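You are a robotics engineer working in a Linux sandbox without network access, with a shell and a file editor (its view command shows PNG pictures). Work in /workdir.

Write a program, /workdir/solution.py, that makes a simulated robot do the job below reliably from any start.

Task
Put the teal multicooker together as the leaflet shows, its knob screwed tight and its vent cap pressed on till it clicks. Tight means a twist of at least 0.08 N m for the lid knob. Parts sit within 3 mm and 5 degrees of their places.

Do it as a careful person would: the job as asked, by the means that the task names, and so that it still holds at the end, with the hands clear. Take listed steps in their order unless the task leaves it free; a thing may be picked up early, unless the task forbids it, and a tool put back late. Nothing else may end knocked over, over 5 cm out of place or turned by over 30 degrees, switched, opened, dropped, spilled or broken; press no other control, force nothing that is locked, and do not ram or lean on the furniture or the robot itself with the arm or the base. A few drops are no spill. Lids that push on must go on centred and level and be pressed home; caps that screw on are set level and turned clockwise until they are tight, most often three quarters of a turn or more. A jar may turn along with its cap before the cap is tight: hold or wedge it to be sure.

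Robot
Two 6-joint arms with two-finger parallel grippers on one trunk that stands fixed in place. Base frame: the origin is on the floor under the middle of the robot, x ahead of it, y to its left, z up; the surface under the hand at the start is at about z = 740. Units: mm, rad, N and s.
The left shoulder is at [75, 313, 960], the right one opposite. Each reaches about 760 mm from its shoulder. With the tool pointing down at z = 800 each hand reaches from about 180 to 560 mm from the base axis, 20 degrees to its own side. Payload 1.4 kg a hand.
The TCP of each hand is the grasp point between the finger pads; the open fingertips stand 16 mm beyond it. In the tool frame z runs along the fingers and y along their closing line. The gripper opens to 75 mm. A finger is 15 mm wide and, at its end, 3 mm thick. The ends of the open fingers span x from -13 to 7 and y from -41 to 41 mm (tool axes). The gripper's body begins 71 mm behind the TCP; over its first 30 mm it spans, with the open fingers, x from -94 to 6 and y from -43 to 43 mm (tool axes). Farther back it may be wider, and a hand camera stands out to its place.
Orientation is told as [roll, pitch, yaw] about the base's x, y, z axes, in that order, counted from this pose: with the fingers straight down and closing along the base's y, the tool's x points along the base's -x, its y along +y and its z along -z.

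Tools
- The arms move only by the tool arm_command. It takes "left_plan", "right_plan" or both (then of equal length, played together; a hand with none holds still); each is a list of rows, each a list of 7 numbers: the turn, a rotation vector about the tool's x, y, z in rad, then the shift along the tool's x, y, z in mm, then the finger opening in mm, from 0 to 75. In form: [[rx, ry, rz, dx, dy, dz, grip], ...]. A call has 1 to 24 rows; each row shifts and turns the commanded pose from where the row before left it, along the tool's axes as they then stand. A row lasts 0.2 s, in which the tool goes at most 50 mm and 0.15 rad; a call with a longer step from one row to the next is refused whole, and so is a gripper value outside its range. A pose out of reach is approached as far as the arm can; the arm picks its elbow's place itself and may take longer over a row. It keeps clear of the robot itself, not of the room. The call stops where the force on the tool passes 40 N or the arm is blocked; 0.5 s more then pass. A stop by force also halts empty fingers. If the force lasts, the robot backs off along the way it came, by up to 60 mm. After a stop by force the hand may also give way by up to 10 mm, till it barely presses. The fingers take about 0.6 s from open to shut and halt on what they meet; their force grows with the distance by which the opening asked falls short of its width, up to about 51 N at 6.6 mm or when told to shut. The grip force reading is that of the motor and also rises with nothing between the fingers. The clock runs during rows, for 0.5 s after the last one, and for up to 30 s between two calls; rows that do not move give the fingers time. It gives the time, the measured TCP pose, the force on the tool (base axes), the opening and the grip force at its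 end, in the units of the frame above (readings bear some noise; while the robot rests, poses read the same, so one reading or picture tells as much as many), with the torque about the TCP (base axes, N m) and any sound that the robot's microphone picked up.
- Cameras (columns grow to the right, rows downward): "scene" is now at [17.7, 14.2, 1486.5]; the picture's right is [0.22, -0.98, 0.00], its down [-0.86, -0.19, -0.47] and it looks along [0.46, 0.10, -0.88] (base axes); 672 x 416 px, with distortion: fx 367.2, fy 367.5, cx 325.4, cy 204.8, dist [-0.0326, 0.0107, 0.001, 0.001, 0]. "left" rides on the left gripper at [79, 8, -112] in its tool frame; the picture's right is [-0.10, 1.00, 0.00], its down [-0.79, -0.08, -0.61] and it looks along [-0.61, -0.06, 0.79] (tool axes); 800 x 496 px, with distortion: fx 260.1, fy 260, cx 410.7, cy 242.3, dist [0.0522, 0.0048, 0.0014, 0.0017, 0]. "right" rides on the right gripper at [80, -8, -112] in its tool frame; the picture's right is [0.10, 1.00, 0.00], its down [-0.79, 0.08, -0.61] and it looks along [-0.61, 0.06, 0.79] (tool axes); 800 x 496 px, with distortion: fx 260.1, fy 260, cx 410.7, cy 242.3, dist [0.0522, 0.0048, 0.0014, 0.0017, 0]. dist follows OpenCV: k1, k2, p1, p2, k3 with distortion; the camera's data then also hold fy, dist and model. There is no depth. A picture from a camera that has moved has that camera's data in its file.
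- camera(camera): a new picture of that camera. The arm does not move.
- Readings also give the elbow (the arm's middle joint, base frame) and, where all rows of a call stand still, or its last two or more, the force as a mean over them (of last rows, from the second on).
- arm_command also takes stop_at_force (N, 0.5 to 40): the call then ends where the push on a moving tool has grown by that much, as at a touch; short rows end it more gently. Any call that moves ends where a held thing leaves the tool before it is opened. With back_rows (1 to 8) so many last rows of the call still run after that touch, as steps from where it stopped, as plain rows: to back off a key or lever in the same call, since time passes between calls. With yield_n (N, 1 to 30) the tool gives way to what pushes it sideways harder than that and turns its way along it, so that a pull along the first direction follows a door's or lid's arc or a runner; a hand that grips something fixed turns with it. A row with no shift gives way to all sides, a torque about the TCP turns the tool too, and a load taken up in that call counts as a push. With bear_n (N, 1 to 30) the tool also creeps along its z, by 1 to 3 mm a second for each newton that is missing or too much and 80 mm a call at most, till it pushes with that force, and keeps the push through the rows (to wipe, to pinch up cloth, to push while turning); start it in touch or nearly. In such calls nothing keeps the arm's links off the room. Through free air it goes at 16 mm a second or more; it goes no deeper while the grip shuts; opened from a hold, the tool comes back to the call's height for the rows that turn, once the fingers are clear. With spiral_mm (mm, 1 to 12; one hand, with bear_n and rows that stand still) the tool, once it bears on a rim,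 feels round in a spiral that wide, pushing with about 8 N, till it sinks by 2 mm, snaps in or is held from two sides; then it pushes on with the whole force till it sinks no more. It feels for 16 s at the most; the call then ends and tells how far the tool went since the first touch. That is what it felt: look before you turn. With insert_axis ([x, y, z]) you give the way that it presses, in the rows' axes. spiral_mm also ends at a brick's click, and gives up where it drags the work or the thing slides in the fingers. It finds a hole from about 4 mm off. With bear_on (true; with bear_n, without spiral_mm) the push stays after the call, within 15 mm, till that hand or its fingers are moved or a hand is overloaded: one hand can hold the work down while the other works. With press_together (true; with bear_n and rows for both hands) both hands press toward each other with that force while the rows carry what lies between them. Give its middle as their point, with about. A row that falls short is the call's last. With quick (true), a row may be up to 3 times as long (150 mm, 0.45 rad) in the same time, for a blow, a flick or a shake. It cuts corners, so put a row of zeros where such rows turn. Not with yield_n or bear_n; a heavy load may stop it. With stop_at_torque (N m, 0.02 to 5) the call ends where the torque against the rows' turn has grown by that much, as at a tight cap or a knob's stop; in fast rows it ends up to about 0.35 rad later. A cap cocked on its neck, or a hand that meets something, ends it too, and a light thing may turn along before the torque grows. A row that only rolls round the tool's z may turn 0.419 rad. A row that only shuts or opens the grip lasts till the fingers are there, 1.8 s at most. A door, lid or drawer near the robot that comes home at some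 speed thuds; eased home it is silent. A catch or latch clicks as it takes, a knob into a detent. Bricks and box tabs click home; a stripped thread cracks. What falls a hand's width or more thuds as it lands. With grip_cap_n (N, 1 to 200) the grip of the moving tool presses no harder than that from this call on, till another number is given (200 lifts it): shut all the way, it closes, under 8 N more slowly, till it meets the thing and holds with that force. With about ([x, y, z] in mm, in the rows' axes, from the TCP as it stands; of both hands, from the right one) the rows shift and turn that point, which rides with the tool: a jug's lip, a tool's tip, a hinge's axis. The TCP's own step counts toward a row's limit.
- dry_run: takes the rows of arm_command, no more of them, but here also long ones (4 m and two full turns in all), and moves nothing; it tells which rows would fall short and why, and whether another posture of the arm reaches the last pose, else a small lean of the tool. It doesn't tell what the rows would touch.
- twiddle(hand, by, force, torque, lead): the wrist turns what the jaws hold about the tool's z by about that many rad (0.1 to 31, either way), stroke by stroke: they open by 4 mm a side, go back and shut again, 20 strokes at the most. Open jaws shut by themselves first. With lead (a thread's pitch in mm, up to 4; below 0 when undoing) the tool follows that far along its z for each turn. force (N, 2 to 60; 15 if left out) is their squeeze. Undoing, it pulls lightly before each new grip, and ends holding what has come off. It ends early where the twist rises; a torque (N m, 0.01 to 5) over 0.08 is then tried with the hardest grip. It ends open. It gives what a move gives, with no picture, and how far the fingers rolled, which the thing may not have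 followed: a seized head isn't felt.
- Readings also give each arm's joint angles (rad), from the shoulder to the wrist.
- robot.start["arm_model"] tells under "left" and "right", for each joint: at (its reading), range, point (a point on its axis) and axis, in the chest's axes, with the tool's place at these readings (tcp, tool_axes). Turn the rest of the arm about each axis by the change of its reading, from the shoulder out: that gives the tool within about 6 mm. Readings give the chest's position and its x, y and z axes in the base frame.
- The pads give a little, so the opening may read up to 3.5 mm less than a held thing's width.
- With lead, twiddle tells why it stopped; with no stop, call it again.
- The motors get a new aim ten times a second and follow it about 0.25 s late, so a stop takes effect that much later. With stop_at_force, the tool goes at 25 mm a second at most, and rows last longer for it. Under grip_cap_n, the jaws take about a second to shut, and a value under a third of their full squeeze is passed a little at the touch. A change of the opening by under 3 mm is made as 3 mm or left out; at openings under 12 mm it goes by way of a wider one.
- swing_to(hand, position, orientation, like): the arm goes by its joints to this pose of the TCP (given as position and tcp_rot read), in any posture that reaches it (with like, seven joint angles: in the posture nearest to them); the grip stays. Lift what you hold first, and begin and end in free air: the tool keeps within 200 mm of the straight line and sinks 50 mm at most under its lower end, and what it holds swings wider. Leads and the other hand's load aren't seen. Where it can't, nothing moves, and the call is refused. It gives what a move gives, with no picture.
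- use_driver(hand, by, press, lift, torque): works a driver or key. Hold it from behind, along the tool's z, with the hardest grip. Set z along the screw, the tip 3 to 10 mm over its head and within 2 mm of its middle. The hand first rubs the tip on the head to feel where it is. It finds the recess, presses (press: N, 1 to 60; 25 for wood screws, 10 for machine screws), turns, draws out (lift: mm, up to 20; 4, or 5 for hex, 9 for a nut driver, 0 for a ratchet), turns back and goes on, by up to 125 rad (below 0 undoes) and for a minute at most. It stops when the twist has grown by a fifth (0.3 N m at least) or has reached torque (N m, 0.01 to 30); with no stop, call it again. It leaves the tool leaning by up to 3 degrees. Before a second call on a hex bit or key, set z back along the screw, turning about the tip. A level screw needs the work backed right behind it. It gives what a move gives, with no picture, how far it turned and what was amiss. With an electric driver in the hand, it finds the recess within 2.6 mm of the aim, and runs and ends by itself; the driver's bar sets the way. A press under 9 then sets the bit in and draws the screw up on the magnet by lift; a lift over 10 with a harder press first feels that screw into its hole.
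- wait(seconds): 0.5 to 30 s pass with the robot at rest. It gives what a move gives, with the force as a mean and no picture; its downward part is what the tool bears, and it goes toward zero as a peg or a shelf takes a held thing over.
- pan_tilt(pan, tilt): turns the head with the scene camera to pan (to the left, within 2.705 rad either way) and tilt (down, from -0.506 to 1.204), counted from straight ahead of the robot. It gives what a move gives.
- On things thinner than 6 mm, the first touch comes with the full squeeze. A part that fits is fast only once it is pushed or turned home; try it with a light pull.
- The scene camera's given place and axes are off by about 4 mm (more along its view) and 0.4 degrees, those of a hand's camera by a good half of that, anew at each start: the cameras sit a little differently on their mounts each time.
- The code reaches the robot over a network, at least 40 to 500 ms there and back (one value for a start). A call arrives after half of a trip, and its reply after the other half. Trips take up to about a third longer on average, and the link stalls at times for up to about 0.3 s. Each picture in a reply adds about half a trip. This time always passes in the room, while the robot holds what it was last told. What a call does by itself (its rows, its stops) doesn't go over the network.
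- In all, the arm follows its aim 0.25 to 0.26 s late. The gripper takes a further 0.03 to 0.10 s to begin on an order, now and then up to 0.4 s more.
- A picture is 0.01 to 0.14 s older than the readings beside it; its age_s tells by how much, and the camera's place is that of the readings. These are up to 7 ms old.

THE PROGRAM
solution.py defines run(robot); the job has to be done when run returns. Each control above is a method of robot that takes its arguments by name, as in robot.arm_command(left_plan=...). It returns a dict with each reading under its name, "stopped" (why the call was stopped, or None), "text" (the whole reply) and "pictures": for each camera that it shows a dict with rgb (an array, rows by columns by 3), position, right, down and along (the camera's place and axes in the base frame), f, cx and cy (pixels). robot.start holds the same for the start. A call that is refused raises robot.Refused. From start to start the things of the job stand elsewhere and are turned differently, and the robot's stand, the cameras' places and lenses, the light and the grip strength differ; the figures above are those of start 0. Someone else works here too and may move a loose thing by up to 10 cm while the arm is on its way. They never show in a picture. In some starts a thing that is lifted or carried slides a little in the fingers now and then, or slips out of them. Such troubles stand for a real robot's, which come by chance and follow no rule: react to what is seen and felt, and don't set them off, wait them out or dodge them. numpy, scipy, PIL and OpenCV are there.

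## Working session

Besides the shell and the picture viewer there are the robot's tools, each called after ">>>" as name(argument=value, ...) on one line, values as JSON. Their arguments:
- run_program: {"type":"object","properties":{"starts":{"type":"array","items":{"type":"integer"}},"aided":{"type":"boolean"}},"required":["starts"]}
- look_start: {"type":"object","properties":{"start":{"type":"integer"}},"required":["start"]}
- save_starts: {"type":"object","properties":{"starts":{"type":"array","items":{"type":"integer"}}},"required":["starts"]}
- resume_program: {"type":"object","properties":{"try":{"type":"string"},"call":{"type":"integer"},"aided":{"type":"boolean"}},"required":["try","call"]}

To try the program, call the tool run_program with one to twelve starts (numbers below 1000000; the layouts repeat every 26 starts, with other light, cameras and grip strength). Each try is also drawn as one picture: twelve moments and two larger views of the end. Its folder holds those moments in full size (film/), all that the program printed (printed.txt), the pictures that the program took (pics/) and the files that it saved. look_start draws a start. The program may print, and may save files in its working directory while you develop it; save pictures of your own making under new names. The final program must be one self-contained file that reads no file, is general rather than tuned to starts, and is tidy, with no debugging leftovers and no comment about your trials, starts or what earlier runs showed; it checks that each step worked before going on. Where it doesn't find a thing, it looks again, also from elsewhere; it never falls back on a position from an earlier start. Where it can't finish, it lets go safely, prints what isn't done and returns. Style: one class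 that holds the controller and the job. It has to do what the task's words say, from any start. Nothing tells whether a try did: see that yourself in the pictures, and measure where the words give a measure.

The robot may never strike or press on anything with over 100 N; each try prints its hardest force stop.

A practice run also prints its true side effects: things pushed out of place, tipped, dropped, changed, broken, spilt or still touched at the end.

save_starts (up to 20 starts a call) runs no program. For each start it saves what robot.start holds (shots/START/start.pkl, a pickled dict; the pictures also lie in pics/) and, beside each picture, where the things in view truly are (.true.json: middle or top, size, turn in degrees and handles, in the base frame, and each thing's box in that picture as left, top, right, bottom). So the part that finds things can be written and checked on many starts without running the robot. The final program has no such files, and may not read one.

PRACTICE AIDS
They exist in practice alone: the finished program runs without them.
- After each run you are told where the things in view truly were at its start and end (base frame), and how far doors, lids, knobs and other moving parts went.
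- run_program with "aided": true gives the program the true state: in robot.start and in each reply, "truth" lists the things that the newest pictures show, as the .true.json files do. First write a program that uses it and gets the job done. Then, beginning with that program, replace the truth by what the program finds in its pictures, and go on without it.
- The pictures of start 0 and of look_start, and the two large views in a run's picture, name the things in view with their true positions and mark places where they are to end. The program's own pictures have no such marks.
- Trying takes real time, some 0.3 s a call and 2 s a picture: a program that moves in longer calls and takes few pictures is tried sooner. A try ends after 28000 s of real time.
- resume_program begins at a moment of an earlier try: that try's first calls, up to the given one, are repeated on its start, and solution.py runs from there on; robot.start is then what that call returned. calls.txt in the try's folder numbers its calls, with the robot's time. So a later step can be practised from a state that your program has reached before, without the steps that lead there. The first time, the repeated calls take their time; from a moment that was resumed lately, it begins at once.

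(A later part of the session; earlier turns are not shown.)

```bash
cd /workdir && cat src/a_head.py
```

```text
"""Puts the mini multicooker together in the order of its leaflet.

Every part is a small solid model. The models are fitted to the edges in the
pictures, and one Kalman filter holds the parts' poses together with the errors
of the arms and cameras, so the arms are calibrated as they work. Grasps and
paths are planned on the same models. Units are mm, rad and N; poses are 4 x 4
matrices, and a part's origin is the middle of its underside.
"""
import itertools
from types import SimpleNamespace

import cv2
import numpy as np
from scipy.spatial import ConvexHull
from scipy.spatial.transform import Rotation

HANDS = ("left", "right")
TABLE_Z = 740.0
DEG = np.pi / 180
UP = np.array([0.0, 0.0, 1.0])
FINGERS_DOWN = np.diag([-1.0, 1.0, -1.0])


# ------------------------------------------------------------------ poses

def turn(vector):
    return Rotation.from_rotvec(vector).as_matrix()


def turn_of(matrix):
    return Rotation.from_matrix(matrix).as_rotvec()


def frame(position=(0, 0, 0), axes=np.eye(3)):
    position, axes = np.asarray(position, float), np.asarray(axes, float)
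    pose = np.zeros(np.broadcast_shapes(position.shape[:-1], axes.shape[:-2]) + (4, 4))
    pose[..., :3, :3], pose[..., :3, 3], pose[..., 3, 3] = axes, position, 1
    return pose


def upright(position, yaw=0.0):
    return frame(position, turn(np.multiply.outer(yaw, UP)))


def invert(pose):
    return np.linalg.inv(pose)


def carry(pose, points):
    """Points (n x 3) taken through one pose or a stack of poses."""
    return np.asarray(points, float) @ np.swapaxes(pose[..., :3, :3], -1, -2) + pose[..., None, :3, 3]


def twist(six):
    return frame(six[:3], turn(six[3:]))


def twist_of(pose):
    return np.r_[pose[:3, 3], turn_of(pose[:3, :3])]


def shifted(pose, by):
    return frame(by) @ pose


def between(start, end, share):
    step = turn_of(start[:3, :3].T @ end[:3, :3])
    return frame(start[:3, 3] + share * (end[:3, 3] - start[:3, 3]), start[:3, :3] @ turn(share * step))


def yaw_of(pose):
    return np.arctan2(pose[1, 0] - pose[0, 1], pose[0, 0] + pose[1, 1])


def tilt_of(pose):
    return np.arccos(np.clip(pose[2, 2], -1, 1))


def wrap(angle, period=2 * np.pi):
    return (angle + period / 2) % period - period / 2


def norm(vectors):
    return np.linalg.norm(vectors, axis=-1)


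# ----------------------------------------------------------------- solids

WOOD, TEAL, RED, BLACK, WHITE, STEEL, GREY, SHADE, ROBOT = range(9)
COLOURS = np.array([[217, 184, 128], [64, 150, 138], [165, 28, 22], [38, 38, 38], [210, 210, 205],
                    [160, 162, 165], [120, 122, 126], [95, 95, 95], [38, 38, 38]], float)


def lathe(*profile, x=0.0):
    """A turned solid about an upright axis; each (r, z, colour) starts a stretch of its profile."""
    return [("cone", x, *a[:2], *b[:2], a[2]) for a, b in zip(profile, profile[1:])]


def hull(corners, colour, lines=()):
    planes = np.unique(ConvexHull(corners).equations.round(6), axis=0)
    return [("hull", planes, colour, np.array(corners, float), list(lines))]


def prism(outline, x0, x1, colour):
    """A convex outline in (y, z), drawn out along x."""
    ends = [[(x, y, z) for y, z in outline] for x in (x0, x1)]
    lines = [(end[i - 1], end[i]) for end in ends for i in range(len(outline))]
    return hull(ends[0] + ends[1], colour, lines + (list(zip(*ends)) if len(outline) == 4 else []))


def box(x0, x1, y0, y1, z0, z1, colour):
    return prism([(y0, z0), (y1, z0), (y1, z1), (y0, z1)], x0, x1, colour)


def solid(pieces):
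    cones = np.array([p[1:] for p in pieces if p[0] == "cone"], float).reshape(-1, 6)
    hulls = [p[1:] for p in pieces if p[0] == "hull"]
    rings = np.unique(np.vstack([cones[:, :3], cones[:, [0, 3, 4]]]), axis=0)
    around = np.arange(12) * 30 * DEG
    corners = np.vstack([h[2] for h in hulls] + [
        np.c_[x + r * np.cos(around), r * np.sin(around), np.full(12, z)] for x, r, z in rings])
    middle = (corners.min(0) + corners.max(0)) / 2
    return SimpleNamespace(
        cones=cones, hulls=[h[:2] for h in hulls], rings=rings[rings[:, 1] > 0], corners=corners,
        lines=np.array([line for h in hulls for line in h[3]], float).reshape(-1, 2, 3),
        middle=middle, size=norm(corners - middle).max() + 1, height=corners[:, 2].max(),
        radius=norm(corners[:, :2]).max())


def first_hit(shape, eye, rays):
    """How far each unit ray from the eye runs till it meets the solid, and the colour there."""
    depth, colour = np.full(len(rays), np.inf), np.full(len(rays), WOOD)
    near = np.flatnonzero(norm(np.cross(rays, shape.middle - eye)) < shape.size)
    if not len(near):
        return depth, colour
    rays, found, colours = rays[near], [], []
    with np.errstate(all="ignore"):
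        x, r0, z0, r1, z1, paint = shape.cones.T
        dr, dz = r1 - r0, z1 - z0
        u, v, w = rays.T[:, :, None]
        lift = dz * r0 + dr * (eye[2] - z0)
        a = dz ** 2 * (u * u + v * v) - (dr * w) ** 2
        b = dz ** 2 * ((eye[0] - x) * u + eye[1] * v) - lift * dr * w
        c = dz ** 2 * ((eye[0] - x) ** 2 + eye[1] ** 2) - lift ** 2
        root = np.sqrt(np.where(dz == 0, 0, b * b - a * c))
        for t in ((-b - root) / a, (-b + root) / a):
            r, z = np.hypot(eye[0] - x + t * u, eye[1] + t * v), eye[2] + t * w
            share = np.where(dz == 0, (r - r0) / dr, (z - z0) / dz)
            found.append(np.where((share >= 0) & (share <= 1) & (t > 0), t, np.inf))
            colours.extend(paint)
        for planes, paint in shape.hulls:
            slope = rays @ planes[:, :3].T
            t = -(planes[:, :3] @ eye + planes[:, 3]) / slope
            enter, leave = np.where(slope < 0, t, 0).max(1), np.where(slope >= 0, t, np.inf).min(1)
            found.append(np.where((enter < leave) & (enter > 0), enter, np.inf)[:, None])
            colours.append(paint)
    found = np.hstack(found)
    depth[near], colour[near] = found.min(1), np.array(colours)[found.argmin(1)]
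    return depth, colour


def distance_to(shape, points):
    """Distance of points from the solid's surface."""
    x, r0, z0, r1, z1, _ = shape.cones.T
    r = np.hypot(points[..., :1] - x, points[..., 1:2]) - r0
    z = points[..., 2:] - z0
    share = np.clip((r * (r1 - r0) + z * (z1 - z0)) / ((r1 - r0) ** 2 + (z1 - z0) ** 2), 0, 1)
    gap = np.hypot(r - share * (r1 - r0), z - share * (z1 - z0)).min(-1, initial=np.inf)
    for planes, _ in shape.hulls:
        over = points @ planes[:, :3].T + planes[:, 3]
        gap = np.minimum(gap, norm(np.maximum(over, 0)) if len(planes) == 6 else over.max(-1))
    return gap


def outline_points(shape, eye, spacing):
    """Points, with their directions, on all that may show as an edge from the eye."""
    points, directions, lines = [], [], list(shape.lines)
    for x, r, z in shape.rings:
        count = int(np.clip(2 * np.pi * r / spacing, 10, 90))
        angle = np.arange(count) * 2 * np.pi / count
        points.append(np.c_[x + r * np.cos(angle), r * np.sin(angle), np.full(count, z)])
        directions.append(np.c_[-np.sin(angle), np.cos(angle), np.zeros(count)])
    for x, r0, z0, r1, z1, _ in shape.cones:
        if abs(z1 - z0) > max(4, abs(r1 - r0)):
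            grazing = (r0 + (r1 - r0) * (eye[2] - z0) / (z1 - z0)) / np.hypot(eye[0] - x, eye[1])
            for side in (-1, 1) if abs(grazing) < 1 else ():
                angle = np.arctan2(eye[1], eye[0] - x) + side * np.arccos(grazing)
                lines.append(np.array([[x + r * np.cos(angle), r * np.sin(angle), z]
                                       for r, z in ((r0, z0), (r1, z1))]))
    for start, end in lines:
        length = norm(end - start)
        count = int(min(length / spacing + 0.7, 16))
        points.append(start + np.outer((np.arange(count) + 0.5) / max(count, 1), end - start))
        directions.append(np.tile((end - start) / length, (count, 1)))
    return np.vstack(points), np.vstack(directions)


HOLDER_X, HOLDER_TOP, VENT_X = 104.0, 60.0, 42.0
BLADE = [(8.5, 74), (19, 91), (22.3, 101), (22, 111), (20, 123), (16, 130), (9, 134.3)]
SHAPES = {
    "cooker": solid(
        lathe((80, 4, TEAL), (80, 102, TEAL), (77, 105, TEAL), (67, 105, STEEL), (67, 38, STEEL), (0, 38))
        + box(-125, -77, -21, 21, 30, HOLDER_TOP, WHITE) + box(77, 125, -21, 21, 30, HOLDER_TOP, WHITE)
        + box(-HOLDER_X - 16, -HOLDER_X + 16, -16, 16, HOLDER_TOP - 0.1, HOLDER_TOP + 0.1, SHADE)
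        + lathe((14, HOLDER_TOP + 0.1, SHADE), (0, HOLDER_TOP + 0.1), x=HOLDER_X)
        + box(-27.5, 27.5, -85, -74, 22, 62, WHITE)),
    "pot": solid(lathe((0, 0, BLACK), (64, 0, BLACK), (65.5, 3, BLACK), (65.5, 85, BLACK), (62.2, 85, BLACK),
                       (62.2, 4, BLACK), (0, 4))),
    "rack": solid(lathe((0, 8, STEEL), (57.3, 8, STEEL), (57.3, 11.7, STEEL), (7.7, 11.7, BLACK),
                        (7.7, 49.5, BLACK), (0, 49.5))),
    "basket": solid(lathe((0, 0, WHITE), (56, 0, WHITE), (60, 17, WHITE), (67, 18, WHITE), (67, 46, WHITE),
                          (62.5, 46, WHITE), (62.5, 22, WHITE), (53, 4, WHITE), (0, 4))),
    "lid": solid(
        lathe((0, 0, STEEL), (61, 0, STEEL), (61, 7, STEEL), (69, 7, STEEL), (69, 9.5, STEEL), (42, 16, STEEL),
              (11, 18.3, BLACK), (11, 34, BLACK), (2.8, 34, STEEL), (2.8, 46, STEEL), (0, 46))
        + lathe((4.2, 16, STEEL), (4.2, 29.7, STEEL), (2.6, 29.7, SHADE), (0, 29.7), x=VENT_X)),
    "cap": solid(lathe((0, 0, RED), (10, 0, RED), (10, 16, RED), (8.5, 17.7, RED), (0, 17.7))),
    "knob": solid(lathe((0, 0, BLACK), (11, 0, BLACK), (11, 16, BLACK), (16.7, 16, BLACK), (16.7, 26.3, BLACK),
                        (14.1, 30, BLACK), (0, 30))),
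    "cup": solid(box(-14.8, 14.8, -14.8, 14.8, 0, 52, GREY) + box(-13, 13, -13, 13, 51.9, 52.1, BLACK)),
    "paddle": solid(lathe((0, 0, WHITE), (12.9, 0, WHITE), (12.9, 21, WHITE), (8.3, 74, WHITE), (0, 74))
                    + prism(BLADE + [(-y, z) for y, z in reversed(BLADE)], -1.7, 1.7, WHITE)),
}
# The turn after which a part looks the same again; 0 for a round one.
PERIODS = {"cooker": 360 * DEG, "lid": 360 * DEG, "cup": 90 * DEG, "paddle": 180 * DEG}

# The finger on the tool's +y side, with its pad at y = 0, and the two edges of it that the hand camera sees.
FINGER = [(x, y, z) for z, back, thick in ((16.5, -5, 3), (-25, -46, 16), (-48, -92, 27), (-70, -92, 27))
          for x in (7.5, back) for y in (-0.3, thick)]
FINGER_EDGES = [((6.5, 3.0, 13), (6.5, 10.5, -12)), ((-7, 0.0, 13), (-32, 0.0, -12))]
```

```bash
cd /workdir && cat src/b_see.py
```

```text
class Assembler:
    """The controller and the job."""

    def __init__(self, robot):
        self.robot = robot
        self.random = np.random.default_rng(0)
        self.bounds = None
        self.gains = {}
        self.arms = {hand: self.make_arm(hand, robot.start) for hand in HANDS}
        self.parts = {name: SimpleNamespace(name=name, shape=shape, period=PERIODS.get(name, 0.0), pose=None,
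                                            holder=None, seated=False, rows=54 + 6 * i + np.arange(6))
                      for i, (name, shape) in enumerate(SHAPES.items())}
        self.start_filter()

    # ------------------------------------------------------------ the arms

    def make_arm(self, hand, start):
        """The arm's dimensions from its model: a turning base, three joints in one plane and a wrist."""
        model, joints = start["arm_model"][hand], [0, 1, 3, 4, 5, 6]
        at, limits, points, axes = (np.array(model[key], float)[joints] for key in ("at", "range", "point", "axis"))
        points = points + start["chest position"]
        tool = frame(np.add(model["tcp"], start["chest position"]),
                     Rotation.from_matrix(np.transpose(model["tool_axes"])).as_matrix())
        heading = np.arctan2(-axes[1, 0], axes[1, 1])
        plane = upright(points[0], heading)
        flat = carry(invert(plane), points)
        along = (points[5] - points[4]) @ axes[4]
        wrist = points[4] + along * axes[4]
        links = np.diff(np.vstack([flat[1:4], carry(invert(plane), [wrist])]), axis=0)
        arm = SimpleNamespace(
            hand=hand, rows=24 * HANDS.index(hand) + np.arange(24), base=points[0], shoulder=flat[1] * [1, 0, 1],
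            lengths=norm(links), wrist=carry(invert(tool), [wrist])[0], signs=np.ones(6), zeros=np.zeros(6),
            limits=limits, held=None, opening=start[hand + "_finger_gap"], bias=np.zeros(6))
        arm.signs[[0, 4, 5]] = np.sign([axes[0, 2], axes[4] @ plane[:3, 0], axes[5] @ tool[:3, 2]])
        arm.zeros = at - self.joints_for(arm, tool)
        self.take_readings(arm, start)
        arm.aim = arm.read
        arm.mount = invert(arm.read) @ self.given_pose(start["pictures"][hand])
        return arm

    @staticmethod
    def links_at(arm, joints):
        """The frames at base, shoulder, elbow, forearm's end, wrist and TCP."""
        angles = (joints - arm.zeros) * arm.signs
        steps = [arm.base, arm.shoulder, *np.outer(arm.lengths, UP)]
        poses = [np.eye(4)]
        for k, axis in enumerate((2, 1, 1, 1, 0)):
            poses.append(poses[-1] @ frame(steps[k], turn(np.multiply.outer(angles[..., k], np.eye(3)[axis]))))
        poses.append(poses[-1] @ upright((0, 0, 0), angles[..., 5]) @ frame(-arm.wrist))
        return np.stack(poses[1:], axis=-3)

    @staticmethod
    def joints_for(arm, tool):
        """The joint angles that put the TCP at a pose; NaN where it is out of reach."""
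        wrist = carry(tool, [arm.wrist])[..., 0, :] - arm.base
        heading = np.arctan2(wrist[..., 1], wrist[..., 0])
        axes = turn(np.multiply.outer(-heading, UP)) @ tool[..., :3, :3]
        pitch = np.arctan2(axes[..., 0, 2], axes[..., 2, 2]) % (2 * np.pi)
        lean = -np.arcsin(np.clip(axes[..., 1, 2], -1, 1))
        roll = np.arctan2(axes[..., 1, 0], axes[..., 1, 1])
        upper, fore, last = arm.lengths
        out = np.hypot(wrist[..., 0], wrist[..., 1]) - arm.shoulder[0] - last * np.sin(pitch)
        high = wrist[..., 2] - arm.shoulder[2] - last * np.cos(pitch)
        with np.errstate(invalid="ignore"):
            elbow = np.arccos((out ** 2 + high ** 2 - upper ** 2 - fore ** 2) / (2 * upper * fore))
        shoulder = np.arctan2(out, high) - np.arctan2(fore * np.sin(elbow), upper + fore * np.cos(elbow))
        return np.stack([heading, shoulder, elbow, pitch - shoulder - elbow, lean, roll], -1) * arm.signs + arm.zeros

    def take_readings(self, arm, reply):
        axes = Rotation.from_euler("xyz", reply[arm.hand + "_tcp_rot"]).as_matrix() @ FINGERS_DOWN
        self.set_read_pose(arm, frame(reply[arm.hand + "_position"], axes))
        arm.gap = reply[arm.hand + "_finger_gap"]

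    def set_read_pose(self, arm, pose):
        joints = self.joints_for(arm, pose)
        if np.isfinite(joints).all():
            arm.joints = joints
        arm.read = pose

    # ---------------------------------------------------------- the filter
    # Rows of an arm: joint offsets, base error, camera mount error, and a wobble of the hand that is
    # forgotten as the arm moves. Then the scene camera's error, and the error of each part's pose.

    WOBBLE = np.array([0.6, 0.6, 0.6, 0.003, 0.003, 0.003])

    def start_filter(self):
        spread = np.r_[0.007, 0.008, 0.008, 0.05, 0.035, 0.05, 15, 15, 6, 0.005, 0.005, 0.005,
                       2.5, 2.5, 3.0, 0.004, 0.004, 0.004, self.WOBBLE]
        self.errors = np.zeros(54)
        self.cover = np.diag(np.r_[spread, spread, 4, 4, 7, 0.007, 0.007, 0.007, np.zeros(6 * len(self.parts))] ** 2)
        for arm in self.arms.values():
            arm.seen_at = arm.joints
            slope = self.slope_of(lambda: self.tool(arm), arm.rows)
            self.update(slope, np.diag([1 / 6.0 ** 2] * 3 + [0] * 3), np.zeros(6), np.zeros((6, 6)))

    def true_links(self, arm, joints):
        error = self.errors[arm.rows]
        links = self.base_error(arm) @ self.links_at(arm, joints + error[:6])
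        links[..., 5, :, :] = links[..., 5, :, :] @ twist(error[18:])
        return links

    def base_error(self, arm):
        return frame(arm.base) @ twist(self.errors[arm.rows[6:12]]) @ frame(-arm.base)

    def tool(self, arm):
        """Where the TCP truly is."""
        return self.true_links(arm, arm.joints)[5]

    def joints_to_reach(self, arm, tool):
        """The joint readings at which the TCP truly is at this pose."""
        error = self.errors[arm.rows]
        return self.joints_for(arm, invert(self.base_error(arm)) @ tool @ invert(twist(error[18:]))) - error[:6]

    def place_of(self, part):
        return self.tool(part.holder) @ part.pose if part.holder else part.pose

    def eye_of(self, view):
        if view.arm is None:
            return view.given @ twist(self.errors[48:54])
        return self.tool(view.arm) @ view.arm.mount @ twist(self.errors[view.arm.rows[12:18]])

    def slope_of(self, pose_now, rows):
        """How a pose changes, in its own axes, with these rows of the errors."""
        slope, back = np.zeros((6, len(self.cover))), invert(pose_now())
        for row in rows:
            self.errors[row] += 1e-4
            slope[:, row] = twist_of(back @ pose_now()) / 1e-4
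            self.errors[row] -= 1e-4
        return slope

    def update(self, slope, information, pull, noise):
        shared = self.cover @ slope.T
        gain = shared @ np.linalg.inv(np.eye(6) + information @ (slope @ shared + noise))
        change = gain @ pull
        self.cover -= gain @ information @ shared.T
        self.cover = (self.cover + self.cover.T) / 2
        self.errors += change[:54]
        for part in self.known_parts():
            part.pose = part.pose @ twist(change[part.rows])

    def known_parts(self):
        return [part for part in self.parts.values() if part.pose is not None]

    def loosen(self, part, shift, tilt=0.0, yaw=0.0, rise=0.0):
        """Allows that the part has moved by about so much."""
        self.cover[part.rows, part.rows] += np.square([shift, shift, rise, tilt, tilt, yaw * bool(part.period)])

    def put(self, part, pose, *doubt, holder=None):
        """Starts the part's estimate anew; a held part's pose is told in the tool's frame."""
        part.pose, part.holder = pose, holder
        self.cover[part.rows, :] = self.cover[:, part.rows] = 0
        self.loosen(part, *doubt)

    # -------------------------------------------------------- the pictures

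    @staticmethod
    def given_pose(picture):
        axes = np.array([picture[key] for key in ("right", "down", "along")], float).T
        return frame(picture["position"], Rotation.from_matrix(axes).as_matrix())

    @staticmethod
    def pixels(view, points):
        """Pixels of points in the camera's frame; far off the picture for those that it cannot see."""
        depth = np.maximum(points[..., 2], 1e-3)
        x, y = points[..., 0] / depth, points[..., 1] / depth
        k1, k2, p1, p2 = view.dist[:4]
        square = np.minimum(x * x + y * y, 4.0)
        scale = 1 + k1 * square + k2 * square ** 2
        bent = np.stack([x * scale + 2 * p1 * x * y + p2 * (square + 2 * x * x),
                         y * scale + 2 * p2 * x * y + p1 * (square + 2 * y * y)], -1)
        return np.where(square[..., None] < 4, bent * view.focal + view.centre, -1000.0)

    @staticmethod
    def sample(image, pixels):
        flat = pixels.reshape(len(pixels), -1, 2).astype(np.float32)
        return cv2.remap(image, flat, None, cv2.INTER_LINEAR).reshape(pixels.shape[:-1] + image.shape[2:])

    def make_view(self, camera, picture):
        view = SimpleNamespace(
            camera=camera, arm=self.arms.get(camera), given=self.given_pose(picture), dist=picture["dist"],
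            focal=np.array([picture["f"], picture["fy"]]), centre=np.array([picture["cx"], picture["cy"]]))
        if view.arm:
            self.set_read_pose(view.arm, view.given @ invert(view.arm.mount))
            self.forget_wobble(view.arm)
        rgb = picture["rgb"].astype(np.float32)
        view.open = self.open_pixels(view, rgb.shape[:2])
        view.rgb = rgb * self.white_balance(view, rgb)
        view.slopes = []
        for blur in (0.7, 2.0):
            smooth = cv2.GaussianBlur(self.opponents(view.rgb), (0, 0), blur)
            view.slopes.append([cv2.Sobel(smooth, -1, *way, scale=(0.5 + 0.7 * blur) / 8) for way in ((1, 0), (0, 1))])
        return view

    @staticmethod
    def opponents(rgb):
        """Brightness, yellow against blue, and green against red."""
        mix = np.array([[1 / 3, 0.75, -1.1], [1 / 3, 0.75, 1.1], [1 / 3, -1.5, 0]], np.float32)
        return rgb.astype(np.float32) @ mix

    def forget_wobble(self, arm):
        kept = 0.97 * np.exp(-np.abs(arm.joints - arm.seen_at).sum() / 0.5)
        rows, arm.seen_at = arm.rows[18:], arm.joints
        self.errors[rows] *= kept
        self.cover[rows, :] *= kept
        self.cover[:, rows] *= kept
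        self.cover[rows, rows] += (1 - kept ** 2) * self.WOBBLE ** 2

    def open_pixels(self, view, size):
        """1 where the picture isn't covered by an arm; the camera's own fingers are left to the ray casts."""
        mask = np.zeros(size, np.uint8)
        mask[4:-4, 4:-4] = 1
        back = invert(self.eye_of(view))
        for arm in self.arms.values():
            if arm is view.arm:
                rail = [(x, y, z) for x in (-92, 9) for y in (-66, 66) for z in (-62, -92)]
                corners = carry(back @ self.tool(arm), rail)
                flat = corners[:, :2] / np.maximum(corners[:, 2:], 10) * view.focal + view.centre
                cv2.fillConvexPoly(mask, cv2.convexHull(flat.astype(np.int32)), 0)
                continue
            balls, radii = self.balls_of(arm, arm.joints, arm.gap)
            balls = carry(back, balls)
            for ball, radius in zip(balls, radii):
                if ball[2] > 40:
                    x, y = ball[:2] / ball[2] * view.focal + view.centre
                    reach = (radius + 10) * view.focal[0] * norm(ball) / ball[2] ** 2
                    cv2.circle(mask, (int(x), int(y)), int(reach), 0, -1)
        return mask.astype(np.float32)

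    def white_balance(self, view, rgb):
        """Gains that give the bare table its usual colour."""
        x0, y0, y1 = (self.bounds.front, self.bounds.right, self.bounds.left) if self.bounds else (320, -400, 450)
        spots = np.array(list(itertools.product(np.arange(x0 + 15, x0 + 380, 15), np.arange(y0 + 15, y1, 15), [TABLE_Z])))
        eye = self.eye_of(view)
        pixels = self.pixels(view, carry(invert(eye), spots))
        bare = (self.sample(view.open, pixels) > 0.9) & (self.cast(view, spots - eye[:3, 3])[1] == WOOD)
        if bare.sum() > 40:
            self.gains[view.camera] = COLOURS[WOOD] / np.maximum(np.median(self.sample(rgb, pixels[bare]), 0), 20)
        return self.gains.get(view.camera, np.ones(3)).astype(np.float32)

    def cast(self, view, rays, bodies=None):
        """Depth and colour of what the camera should see along rays given in the base frame."""
        eye, rays = self.eye_of(view)[:3, 3], rays / norm(rays)[:, None]
        if bodies is None:
            bodies = [(part.shape, self.place_of(part)) for part in self.known_parts()]
        if view.arm:
            bodies = bodies + [(self.FINGER_SHAPE, self.finger_pose(view.arm, side)) for side in (-1, 1)]
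        depth, colour = np.full(len(rays), np.inf), np.full(len(rays), WOOD)
        for shape, pose in bodies:
            back = invert(pose)
            reach, paint = first_hit(shape, carry(back, [eye])[0], rays @ back[:3, :3].T)
            depth, colour = np.minimum(depth, reach), np.where(reach < depth, paint, colour)
        return depth, colour

    FINGER_SHAPE = solid(hull(FINGER, ROBOT))

    def finger_pose(self, arm, side):
        return self.tool(arm) @ frame((0, side * arm.gap / 2, 0), np.diag([1, side, 1]))

    # ------------------------------------------------ fitting parts to edges

    def edges_of(self, view, part, pose):
        """The part's edges that the camera sees at this pose, with the change of colour to expect at each."""
        eye = self.eye_of(view)
        relative = invert(eye) @ pose
        scale = norm(carry(relative, [part.shape.middle])[0]) / view.focal[0]
        points, directions = outline_points(part.shape, invert(relative)[:3, 3], max(3.5 * scale, 1.5))
        inside = self.sample(view.open, self.pixels(view, carry(relative, points))) > 0.9
        points, directions = points[inside], directions[inside]
        rays = carry(pose, points) - eye[:3, 3]
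        across = np.cross(directions @ pose[:3, :3].T, rays)
        across *= (norm(rays) / np.maximum(norm(across), 1e-9) / view.focal[0])[:, None]
        bodies = [(other.shape, pose if other is part else self.place_of(other)) for other in self.known_parts()]
        if part.pose is None:
            bodies.append((part.shape, pose))
        fan = np.vstack([rays + step * across for step in (-1.8, -0.3, 0.3, 1.8)])
        depth, colour = (a.reshape(4, -1) for a in self.cast(view, fan, bodies))
        behind = depth[1:3] - norm(rays)
        keep = (behind.max(0) > -1.2) & (behind.min(0) < 0.6 + 2 * scale) & (colour != ROBOT).all(0)
        keep &= (colour[0] == colour[1]) & (colour[2] == colour[3])
        keep &= (behind.min(0) > -8) | (behind.max(0) > 1e3)
        keep &= (colour[1] != colour[2]) | (behind.max(0) > 4 + 4 * scale)
        return self.expect(points[keep], directions[keep], colour[1, keep], colour[2, keep])

    def expect(self, points, directions, before, after):
        """Dark or strongly coloured stuff gives an edge a known sign; elsewhere brightness may go either way."""
        sides = np.array([before, after])
        dark = np.isin(sides, (BLACK, SHADE, ROBOT)).any(0) & (before != after)
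        vivid = np.isin(sides, (TEAL, RED)).any(0) & (before != after)
        wooden = (sides == WOOD).any(0)
        change = self.opponents(COLOURS[after] - COLOURS[before])
        change[:, 0] *= np.where(dark, 1, 0.2)
        change *= ((dark | vivid | wooden) / np.maximum(norm(change), 1e-6))[:, None]
        return SimpleNamespace(points=points, directions=directions, change=change,
                               either=np.where(dark | vivid, 0, np.where(wooden, 0.4, 0.7)),
                               trust=np.where(dark | vivid | wooden, 1.0, np.where(before == after, 0.4, 0.7)))

    def projected(self, view, edges, relative):
        """The edges' pixels, their normals, and how the pixels move with a twist of the part."""
        pixels = self.pixels(view, carry(relative, edges.points))
        moves = [np.eye(3)[k] for k in range(3)] + [np.cross(np.eye(3)[k], edges.points) for k in range(3)]
        slope = np.stack([(self.pixels(view, carry(relative, edges.points + 1e-4 * move)) - pixels) / 1e-4
                          for move in moves], -1)
        along = np.einsum("nij,nj->ni", slope[..., :3], edges.directions)
        return pixels, along[:, ::-1] * [1, -1] / np.maximum(norm(along), 1e-9)[:, None], slope

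    def evidence(self, view, edges, pixels, normals, level=0):
        """How strongly the picture shows each edge at its row of pixels."""
        right, down = (self.sample(image, pixels) for image in view.slopes[level])
        nx, ny = normals.T[:, :, None, None]
        across, along = right * nx + down * ny, right * ny - down * nx
        change, either = edges.change[:, None], edges.either[:, None]
        signed = (across * change).sum(-1) - 0.5 * np.abs((along * change).sum(-1))
        return np.maximum(signed, either * np.maximum(np.abs(across[..., 0]) - 0.5 * np.abs(along[..., 0]), 0))

    def nearest_edges(self, view, edges, pixels, normals, window):
        """The distance along its normal to each edge in the picture, and how sure that is."""
        steps = np.arange(-window - 1, window + 1.01, 0.5)
        profile = self.evidence(view, edges, pixels[:, None] + steps[:, None] * normals[:, None], normals)
        inner = profile[:, 2:-2]
        peaks = (inner >= profile[:, 1:-3]) & (inner > profile[:, 3:-1])
        merit = peaks * inner / (inner + 6) * np.exp(-0.5 * (steps[2:-2] / (0.6 * window)) ** 2)
        best, each = merit.argmax(1) + 2, np.arange(len(pixels))
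        low, top, high = (profile[each, best + k] for k in (-2, 0, 2))
        offset = steps[best] + np.clip(0.5 * (low - high) / np.minimum(low - 2 * top + high, -1e-6), -0.5, 0.5)
        return offset, (merit.max(1) > 0) * top ** 2 / (top ** 2 + 2.5 ** 2)

    def rough_fit(self, view, edges, relative, cover):
        """Searches the likely twists of the part for the one that lays its edges best on the picture."""
        pixels, normals, slope = self.projected(view, edges, relative)
        values, vectors = np.linalg.eigh(cover)
        root = vectors * np.sqrt(np.maximum(values, 0))
        spread = np.sqrt(np.square(np.einsum("ni,nij->nj", normals, slope) @ root).sum(1).mean())
        if spread < 1.0:
            return np.zeros(6)
        some = self.random.permutation(len(pixels))[:110]
        edges = SimpleNamespace(**{key: value[some] for key, value in vars(edges).items()})
        draws = 1.3 * self.random.standard_normal((int(np.clip(60 * spread ** 2, 300, 5000)), 6))
        for level, width in ((1, 3.0), (1, 1.5), (0, 0.8), (0, 0)):
            tried = pixels[some, None] + np.einsum("nij,kj->nki", slope[some] @ root, draws)
            strength = self.evidence(view, edges, tried, normals[some], level)
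            merit = edges.trust @ (strength / (strength + 4)) / edges.trust.sum() - 0.004 * np.square(draws).sum(1)
            best = draws[np.argsort(-merit)[:8]]
            draws = np.vstack([best, np.repeat(best, 40, 0) + self.random.standard_normal((320, 6)) * min(width / spread, 0.7)])
        return root @ best[0]

    def fine_fit(self, view, edges, relative, cover, change, windows):
        """Pulls the edges onto those of the picture. Returns the twist, what the picture tells, and the share found."""
        for window in windows:
            pixels, normals, slope = self.projected(view, edges, relative @ twist(change))
            offset, sure = self.nearest_edges(view, edges, pixels, normals, window)
            slope = np.einsum("ni,nij->nj", normals, slope)
            wanted, miss = offset + slope @ change, offset
            for _ in range(3):
                weight = edges.trust * sure / (1 + (miss / (0.3 * window)) ** 2) ** 2 / 0.8 ** 2
                information, pull = slope.T @ (slope * weight[:, None]), slope.T @ (weight * wanted)
                change = cover @ np.linalg.solve(np.eye(6) + information @ cover, pull)
                miss = wanted - slope @ change
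        share = (edges.trust * sure * (np.abs(miss) < 1.1)).sum() / edges.trust.sum()
        return change, information, pull, share

    MODEL_NOISE = np.diag([0.3, 0.3, 0.3, 0.003, 0.003, 0.004]) ** 2

    def slope_in_view(self, view, part):
        """How the part's pose as the camera sees it changes with the filter's rows."""
        rows = view.arm.rows if view.arm else np.arange(48, 54)
        if part.holder is view.arm and view.arm:
            rows = rows[12:18]
        elif part.holder:
            rows = np.r_[rows, part.holder.rows]
        slope = self.slope_of(lambda: invert(self.eye_of(view)) @ self.place_of(part), rows)
        slope[:, part.rows] = np.eye(6)
        return slope

    def measure(self, view, part, needed=0.5):
        """Fits the part near its estimate and keeps a good fit. Returns the share of edges found; None if unseen."""
        pose, back = self.place_of(part), invert(self.eye_of(view))
        edges = self.edges_of(view, part, pose)
        if edges.trust.sum() < 10:
            return None
        slope = self.slope_in_view(view, part)
        cover = slope @ self.cover @ slope.T + self.MODEL_NOISE
        change = self.rough_fit(view, edges, back @ pose, cover)
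        for windows in ((3.5, 2.5), (2, 2)):
            edges = self.edges_of(view, part, pose @ twist(change))
            if edges.trust.sum() < 10:
                return None
            change, information, pull, share = self.fine_fit(view, edges, back @ pose, cover, change, windows)
        if change @ np.linalg.solve(cover, change) > 40:
            share = min(share, 0.9 * needed)
        if share >= needed:
            self.update(slope, information, pull, self.MODEL_NOISE)
        return share

    def measure_fingers(self, view):
        """Finds how the hand camera sits on the hand from the edges of the fingers."""
        arm = view.arm
        lines = np.array([(np.array(line) + [0, arm.gap / 2, 0]) * [1, side, 1] for side in (-1, 1) for line in FINGER_EDGES])
        ways = np.repeat(lines[:, 1] - lines[:, 0], 12, 0)
        points = np.repeat(lines[:, 0], 12, 0) + np.tile(np.linspace(0, 1, 12), 4)[:, None] * ways
        finger_first = np.repeat([True, False, False, True], 12)
        edges = self.expect(points, ways / norm(ways)[:, None], *np.where([finger_first, ~finger_first], ROBOT, STEEL))
        relative = invert(self.eye_of(view)) @ self.tool(arm)
        slope = self.slope_of(lambda: invert(self.eye_of(view)) @ self.tool(arm), arm.rows[12:18])
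        cover = slope @ self.cover @ slope.T
        change = self.rough_fit(view, edges, relative, cover)
        _, information, pull, share = self.fine_fit(view, edges, relative, cover, change, (3, 2, 2))
        if share > 0.7:
            self.update(slope, information, pull, 2 * self.MODEL_NOISE)
        return share

    def measure_all(self, view, first=()):
        """Measures the parts in sight, the large and near ones first."""
        eye = self.eye_of(view)[:3, 3]
        sizes = {p.name: p.shape.size / norm(self.place_of(p)[:3, 3] - eye) for p in self.known_parts()}
        names = sorted((n for n in sizes if sizes[n] > 0.04 or n in first or not view.arm), key=lambda n: -sizes[n])
        for name in names:
            self.loosen(self.parts[name], 0.12, yaw=0.002)
        return {name: self.measure(view, self.parts[name], 0.5 if name in first else 0.6) for name in names}
```

```bash
cd /workdir && cat src/c_find.py src/d_plan.py dev/load.py dev/s1.py
```

```text
    # ------------------------------------------------------- finding parts

    CELL = 2.5
    PLAN = np.stack(np.meshgrid(np.arange(100, 1000, CELL), np.arange(-800, 850, CELL), [TABLE_Z], indexing="ij"),
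                    -1)[:, :, 0]

    def plan_view(self, view):
        """The picture laid on the table's plane: for each colour, from -1 (not it) to 1 (it), 0 where hidden."""
        pixels = self.pixels(view, carry(invert(self.eye_of(view)), self.PLAN))
        red, green, blue = np.moveaxis(self.sample(cv2.GaussianBlur(view.rgb, (0, 0), 0.6), pixels), -1, 0)
        light = (red + green + blue) / 3
        warm, teal = (red - blue) / (red + blue + 30), (green - red) / (green + red + 30)

        def above(value, level, width):
            return np.clip((value - level) / width, -1, 1)

        plain = np.minimum(above(-warm, -0.165, 0.05), above(-teal, -0.13, 0.04))
        maps = {WOOD: np.minimum.reduce([above(warm, 0.165, 0.05), above(teal, -0.25, 0.05), above(light, 55, 20)]),
                TEAL: above(teal, 0.08, 0.08), RED: above(-teal, 0.25, 0.1),
                BLACK: np.minimum(above(-light, -85, 25), above(-np.abs(teal), -0.2, 0.05)),
                WHITE: np.minimum(plain, above(light, 90, 30)), STEEL: np.minimum(plain, above(light, 70, 30)),
                GREY: np.minimum.reduce([plain, above(light, 40, 20), above(-light, -175, 30)]),
                SHADE: np.minimum(plain, above(-light, -165, 30))}
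        seen = self.sample(view.open, pixels)
        return {colour: (value * seen).astype(np.float32) for colour, value in maps.items()}

    def find_table(self, maps):
        """The table's front and side edges, where the wood ends."""
        xs, ys = self.PLAN[:, 0, 0], self.PLAN[0, :, 1]

        def edge(profile, places, sign, low, high):
            step = sign * np.convolve(profile, np.r_[np.ones(8), 0, -np.ones(8)], "same")
            return places[np.where((places > low) & (places < high), step, -np.inf).argmax()]

        front = edge(maps[WOOD][:, np.abs(ys - 50) < 350].mean(1), xs, 1, 150, 450)
        across = maps[WOOD][(xs > front) & (xs < front + 400)].mean(0)
        return SimpleNamespace(front=front, right=edge(across, ys, 1, -750, -300), left=edge(across, ys, -1, 300, 800))

    def clear_known(self, view, maps):
        """The maps without what the known parts cover, and without the background around the table."""
        seen = self.cast(view, self.PLAN.reshape(-1, 3) - self.eye_of(view)[:3, 3])[1].reshape(self.PLAN.shape[:2])
        free = cv2.erode((seen == WOOD).astype(np.float32), np.ones((3, 3)))
        x, y, table = self.PLAN[..., 0], self.PLAN[..., 1], self.bounds
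        top = (x > table.front) & (x < table.front + 430) & (y > table.right) & (y < table.left)
        return {colour: np.where(top, value, 0 if colour == WOOD else np.minimum(value, 0.3)) * free
                for colour, value in maps.items()}

    def match(self, view, maps, shape, pose, reach):
        """Slides the part's outline over the maps around a pose. Returns the best score, up to 1, and its pose."""
        eye, origin = self.eye_of(view)[:3, 3], self.PLAN[0, 0, :2]
        corners = carry(pose, shape.corners)
        if corners[:, 2].max() > eye[2] - 40:
            return -1.0, pose
        shadow = eye[:2] + (corners[:, :2] - eye[:2]) * ((eye[2] - TABLE_Z) / (eye[2] - corners[:, 2:]))
        steps, size = int(reach / self.CELL), np.array(self.PLAN.shape[:2])
        low = np.clip(((shadow.min(0) - origin) / self.CELL).astype(int) - 5, steps, size - steps)
        high = np.clip(((shadow.max(0) - origin) / self.CELL).astype(int) + 7, steps, size - steps)
        if (high - low).min() < 8:
            return -1.0, pose
        patch = self.PLAN[low[0]:high[0], low[1]:high[1]]
        rays = (patch.reshape(-1, 3) - eye) @ pose[:3, :3]
        depth, colour = first_hit(shape, carry(invert(pose), [eye])[0], rays / norm(rays)[:, None])
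        body, colour = np.isfinite(depth).reshape(patch.shape[:2]), colour.reshape(patch.shape[:2])
        if not body.any():
            return -1.0, pose
        rim = (cv2.dilate(body.astype(np.uint8), np.ones((9, 9))) > 0) & ~body
        paints = np.unique(colour[body])
        weights = {paint: body & (colour == paint) for paint in paints}
        total = sum(np.sqrt(weight.sum()) for weight in weights.values())
        weights = {paint: 0.7 * weight / np.sqrt(weight.sum()) / total for paint, weight in weights.items()}
        weights[WOOD] = 0.3 * rim / max(rim.sum(), 1)
        window = np.s_[low[0] - steps:high[0] + steps, low[1] - steps:high[1] + steps]
        scores = sum(cv2.matchTemplate(maps[paint][window], weight.astype(np.float32), cv2.TM_CCORR)
                     for paint, weight in weights.items())
        scale = self.CELL * (eye[2] - corners[:, 2].mean()) / (eye[2] - TABLE_Z)
        moves = (np.stack(np.indices(scores.shape), -1) - steps) * scale
        x, y, table = pose[0, 3] + moves[..., 0], pose[1, 3] + moves[..., 1], self.bounds
        scores[(x < table.front) | (x > table.front + 450) | (y < table.right) | (y > table.left)] = -1
        best = np.unravel_index(scores.argmax(), scores.shape)
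        return float(scores[best]), shifted(pose, (*moves[best], 0))

    def search(self, view, maps, part):
        """The poses on the table where the part may stand, the best first."""
        table, step = self.bounds, 130 if view.arm is None else 70
        cells = itertools.product(np.arange(table.front + step / 2, table.front + 460, step),
                                  np.arange(table.right + step / 2, table.left + step / 2, step), [TABLE_Z])
        rough_yaws = (0, 90 * DEG) if part.name == "paddle" else (0,)
        rough = sorted((self.match(view, maps, part.shape, upright(cell, yaw), 0.65 * step)
                        for cell in cells for yaw in rough_yaws), key=lambda found: -found[0])
        places = []
        for score, pose in rough:
            if score > max(0.05, rough[0][0] - 0.3) and all(norm(pose[:3, 3] - p) > 25 for p in places):
                places.append(pose[:3, 3])
        yaws = np.arange(0, part.period, 15 * DEG) if part.period and part.name != "lid" else [0.0]
        found = [max((self.match(view, maps, part.shape, upright(place, yaw), 15) for yaw in yaws),
                     key=lambda found: found[0]) for place in places[:3]]
        return sorted(found, key=lambda found: -found[0])

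    def find_parts(self, view):
        """Looks for the parts whose places aren't known, the large ones first."""
        maps = self.plan_view(view)
        if self.bounds is None:
            self.bounds = self.find_table(maps)
        for name in ("cooker", "pot", "basket", "lid", "rack", "cap", "knob", "cup", "paddle"):
            part = self.parts[name]
            if part.pose is not None:
                continue
            for score, pose in self.search(view, self.clear_known(view, maps), part):
                if score < 0.3:
                    break
                self.put(part, pose, 5.0, 0.0, 0.0 if name == "lid" else 8 * DEG)
                share = self.measure(view, part)
                if (share is None and score > 0.5) or (share or 0) >= 0.5:
                    break
                part.pose = None

    # ------------------------------------------------------------ planning

    # Balls (x, y, z, radius) that cover a finger, whose pad is at y = 0, and the rest of the hand.
    FINGER_BALLS = np.array(
        [(x, thick / 2, z, max(thick / 2, 2.5))
         for z, back, thick in ((13.5, -6, 4), (8, -12, 5), (2, -18, 6.5), (-6, -26, 9), (-16, -36, 12),
                                (-28, -50, 17), (-43, -80, 24), (-58, -90, 26))
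         for x in np.linspace(7 - max(thick / 2, 2.5), back + max(thick / 2, 2.5), 3 + (z < -20))])
    HAND_BALLS = np.array(
        [(x, y, -79, 15) for x in (-78, -43, -8) for y in (-30, 0, 30)]
        + [(-44, 0, z, 33) for z in (-110, -140, -170)]
        + [(x, 0, -125, 9) for x in (5, 30, 55)] + [(89, y, -123, 17) for y in (-12, 12)], float)

    def hand_balls(self, gap):
        finger = self.FINGER_BALLS + [0, gap / 2, 0, 0]
        return np.vstack([finger, finger * [1, -1, 1, 1], self.HAND_BALLS])

    def balls_of(self, arm, joints, gap):
        """Middles and radii of balls that cover the arm at these joint readings."""
        links, hand = self.true_links(arm, joints), self.hand_balls(gap)
        shares = np.linspace(0, 1, 6)
        groups = [(5, hand[:, :3], hand[:, 3]), (4, [(-35, 0, -5), (-62, 0, -5)], [35, 35]),
                  (2, np.outer(shares, UP) * arm.lengths[1], [58, 48, 36, 32, 32, 40]),
                  (1, np.outer(shares[:-1], UP) * arm.lengths[0], [55, 45, 42, 42, 52])]
        return (np.concatenate([carry(links[..., k, :, :], points) for k, points, _ in groups], -2),
                np.concatenate([radii for _, _, radii in groups]))
import sys,glob,json,pickle,os,time
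os.environ['OMP_NUM_THREADS']='1';os.environ['OPENBLAS_NUM_THREADS']='1'
exec(''.join(open(f).read() for f in sorted(glob.glob('/workdir/src/[a-y]_*.py'))))
np.set_printoptions(precision=1,suppress=True,linewidth=200)
NAMES={'mini multicooker':'cooker','inner pot':'pot','steam rack':'rack','steamer basket':'basket','steel lid':'lid','drip cup':'cup','rice paddle':'paddle','vent cap':'cap','lid knob':'knob'}
def truth(s):
    W={}
    for c in ['scene','left','right']:
        for t in json.load(open(f'/workdir/shots/{s%26}/pics/000_{c}.true.json'))['things']:
            if t['name'] in NAMES:
                n=NAMES[t['name']]; W[n]=upright((*t['centre'][:2],740),t['yaw']*DEG)@frame((0,2.5*(n=='cooker'),0))
    return W
def start(s): return pickle.load(open(f'/workdir/shots/{s}/start.pkl','rb'))
def loadpic(path):
    c=json.load(open(path+'.json')); c['rgb']=cv2.imread(path+'.png')[:,:,::-1].copy(); return c
def overlay(A,view,s=2,raw=None):
    im=cv2.resize(np.clip(view.rgb[:,:,::-1],0,255).astype(np.uint8),None,fx=s,fy=s,interpolation=cv2.INTER_CUBIC)
    for p in A.known_parts():
        e=A.edges_of(view,p,A.place_of(p))
        if len(e.points):
            for u,t in zip(A.pixels(view,carry(invert(A.eye_of(view))@A.place_of(p),e.points)),e.trust):
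                cv2.circle(im,tuple(((u+.5)*s-.5).round().astype(int)),1,(255,0,255) if t>.9 else (0,255,0),-1)
    return im
exec(open('/workdir/dev/load.py').read())
def one(s):
    st=start(s); t=time.time(); A=Assembler(SimpleNamespace(start=st)); W=truth(s); log=[]
    for h in HANDS:
        a=A.arms[h]; e=twist_of(invert(a.read)@A.links_at(a,np.array(st[h+'_joint angles'])[[0,1,3,4,5,6]])[5])
        if np.abs(e[:3]).max()>1: print('fk',e)
    srch=A.search; sc={}
    def search(v,m,p):
        r=srch(v,m,p); sc[p.name]=[(round(x[0],2),int(norm(x[1][:2,3]-W[p.name][:2,3]))) for x in r]; return r
    A.search=search
    v=A.make_view('scene',st['pictures']['scene']); A.find_parts(v)
    o='%2d %4.1fs '%(s,time.time()-t)+str([int(x) for x in vars(A.bounds).values()])
    for n,p in A.parts.items():
        if p.pose is None: o+=' | %s - %s'%(n,sc[n][:1])
        else:
            d=norm(p.pose[:2,3]-W[n][:2,3])
            o+=' | %s %.2f %d'%(n[:3],sc[n][0][0],d)+('!!!' if d>20 else '')+(' y%d'%(wrap(yaw_of(p.pose)-yaw_of(W[n]),p.period)/DEG) if p.period and n!='lid' else '')
    cv2.imwrite(f'/tmp/s{s}.png',overlay(A,v))
    return o
if __name__=='__main__':
    from multiprocessing import Pool
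    for o in Pool(2).map(one,eval(sys.argv[1])): print(o)
```

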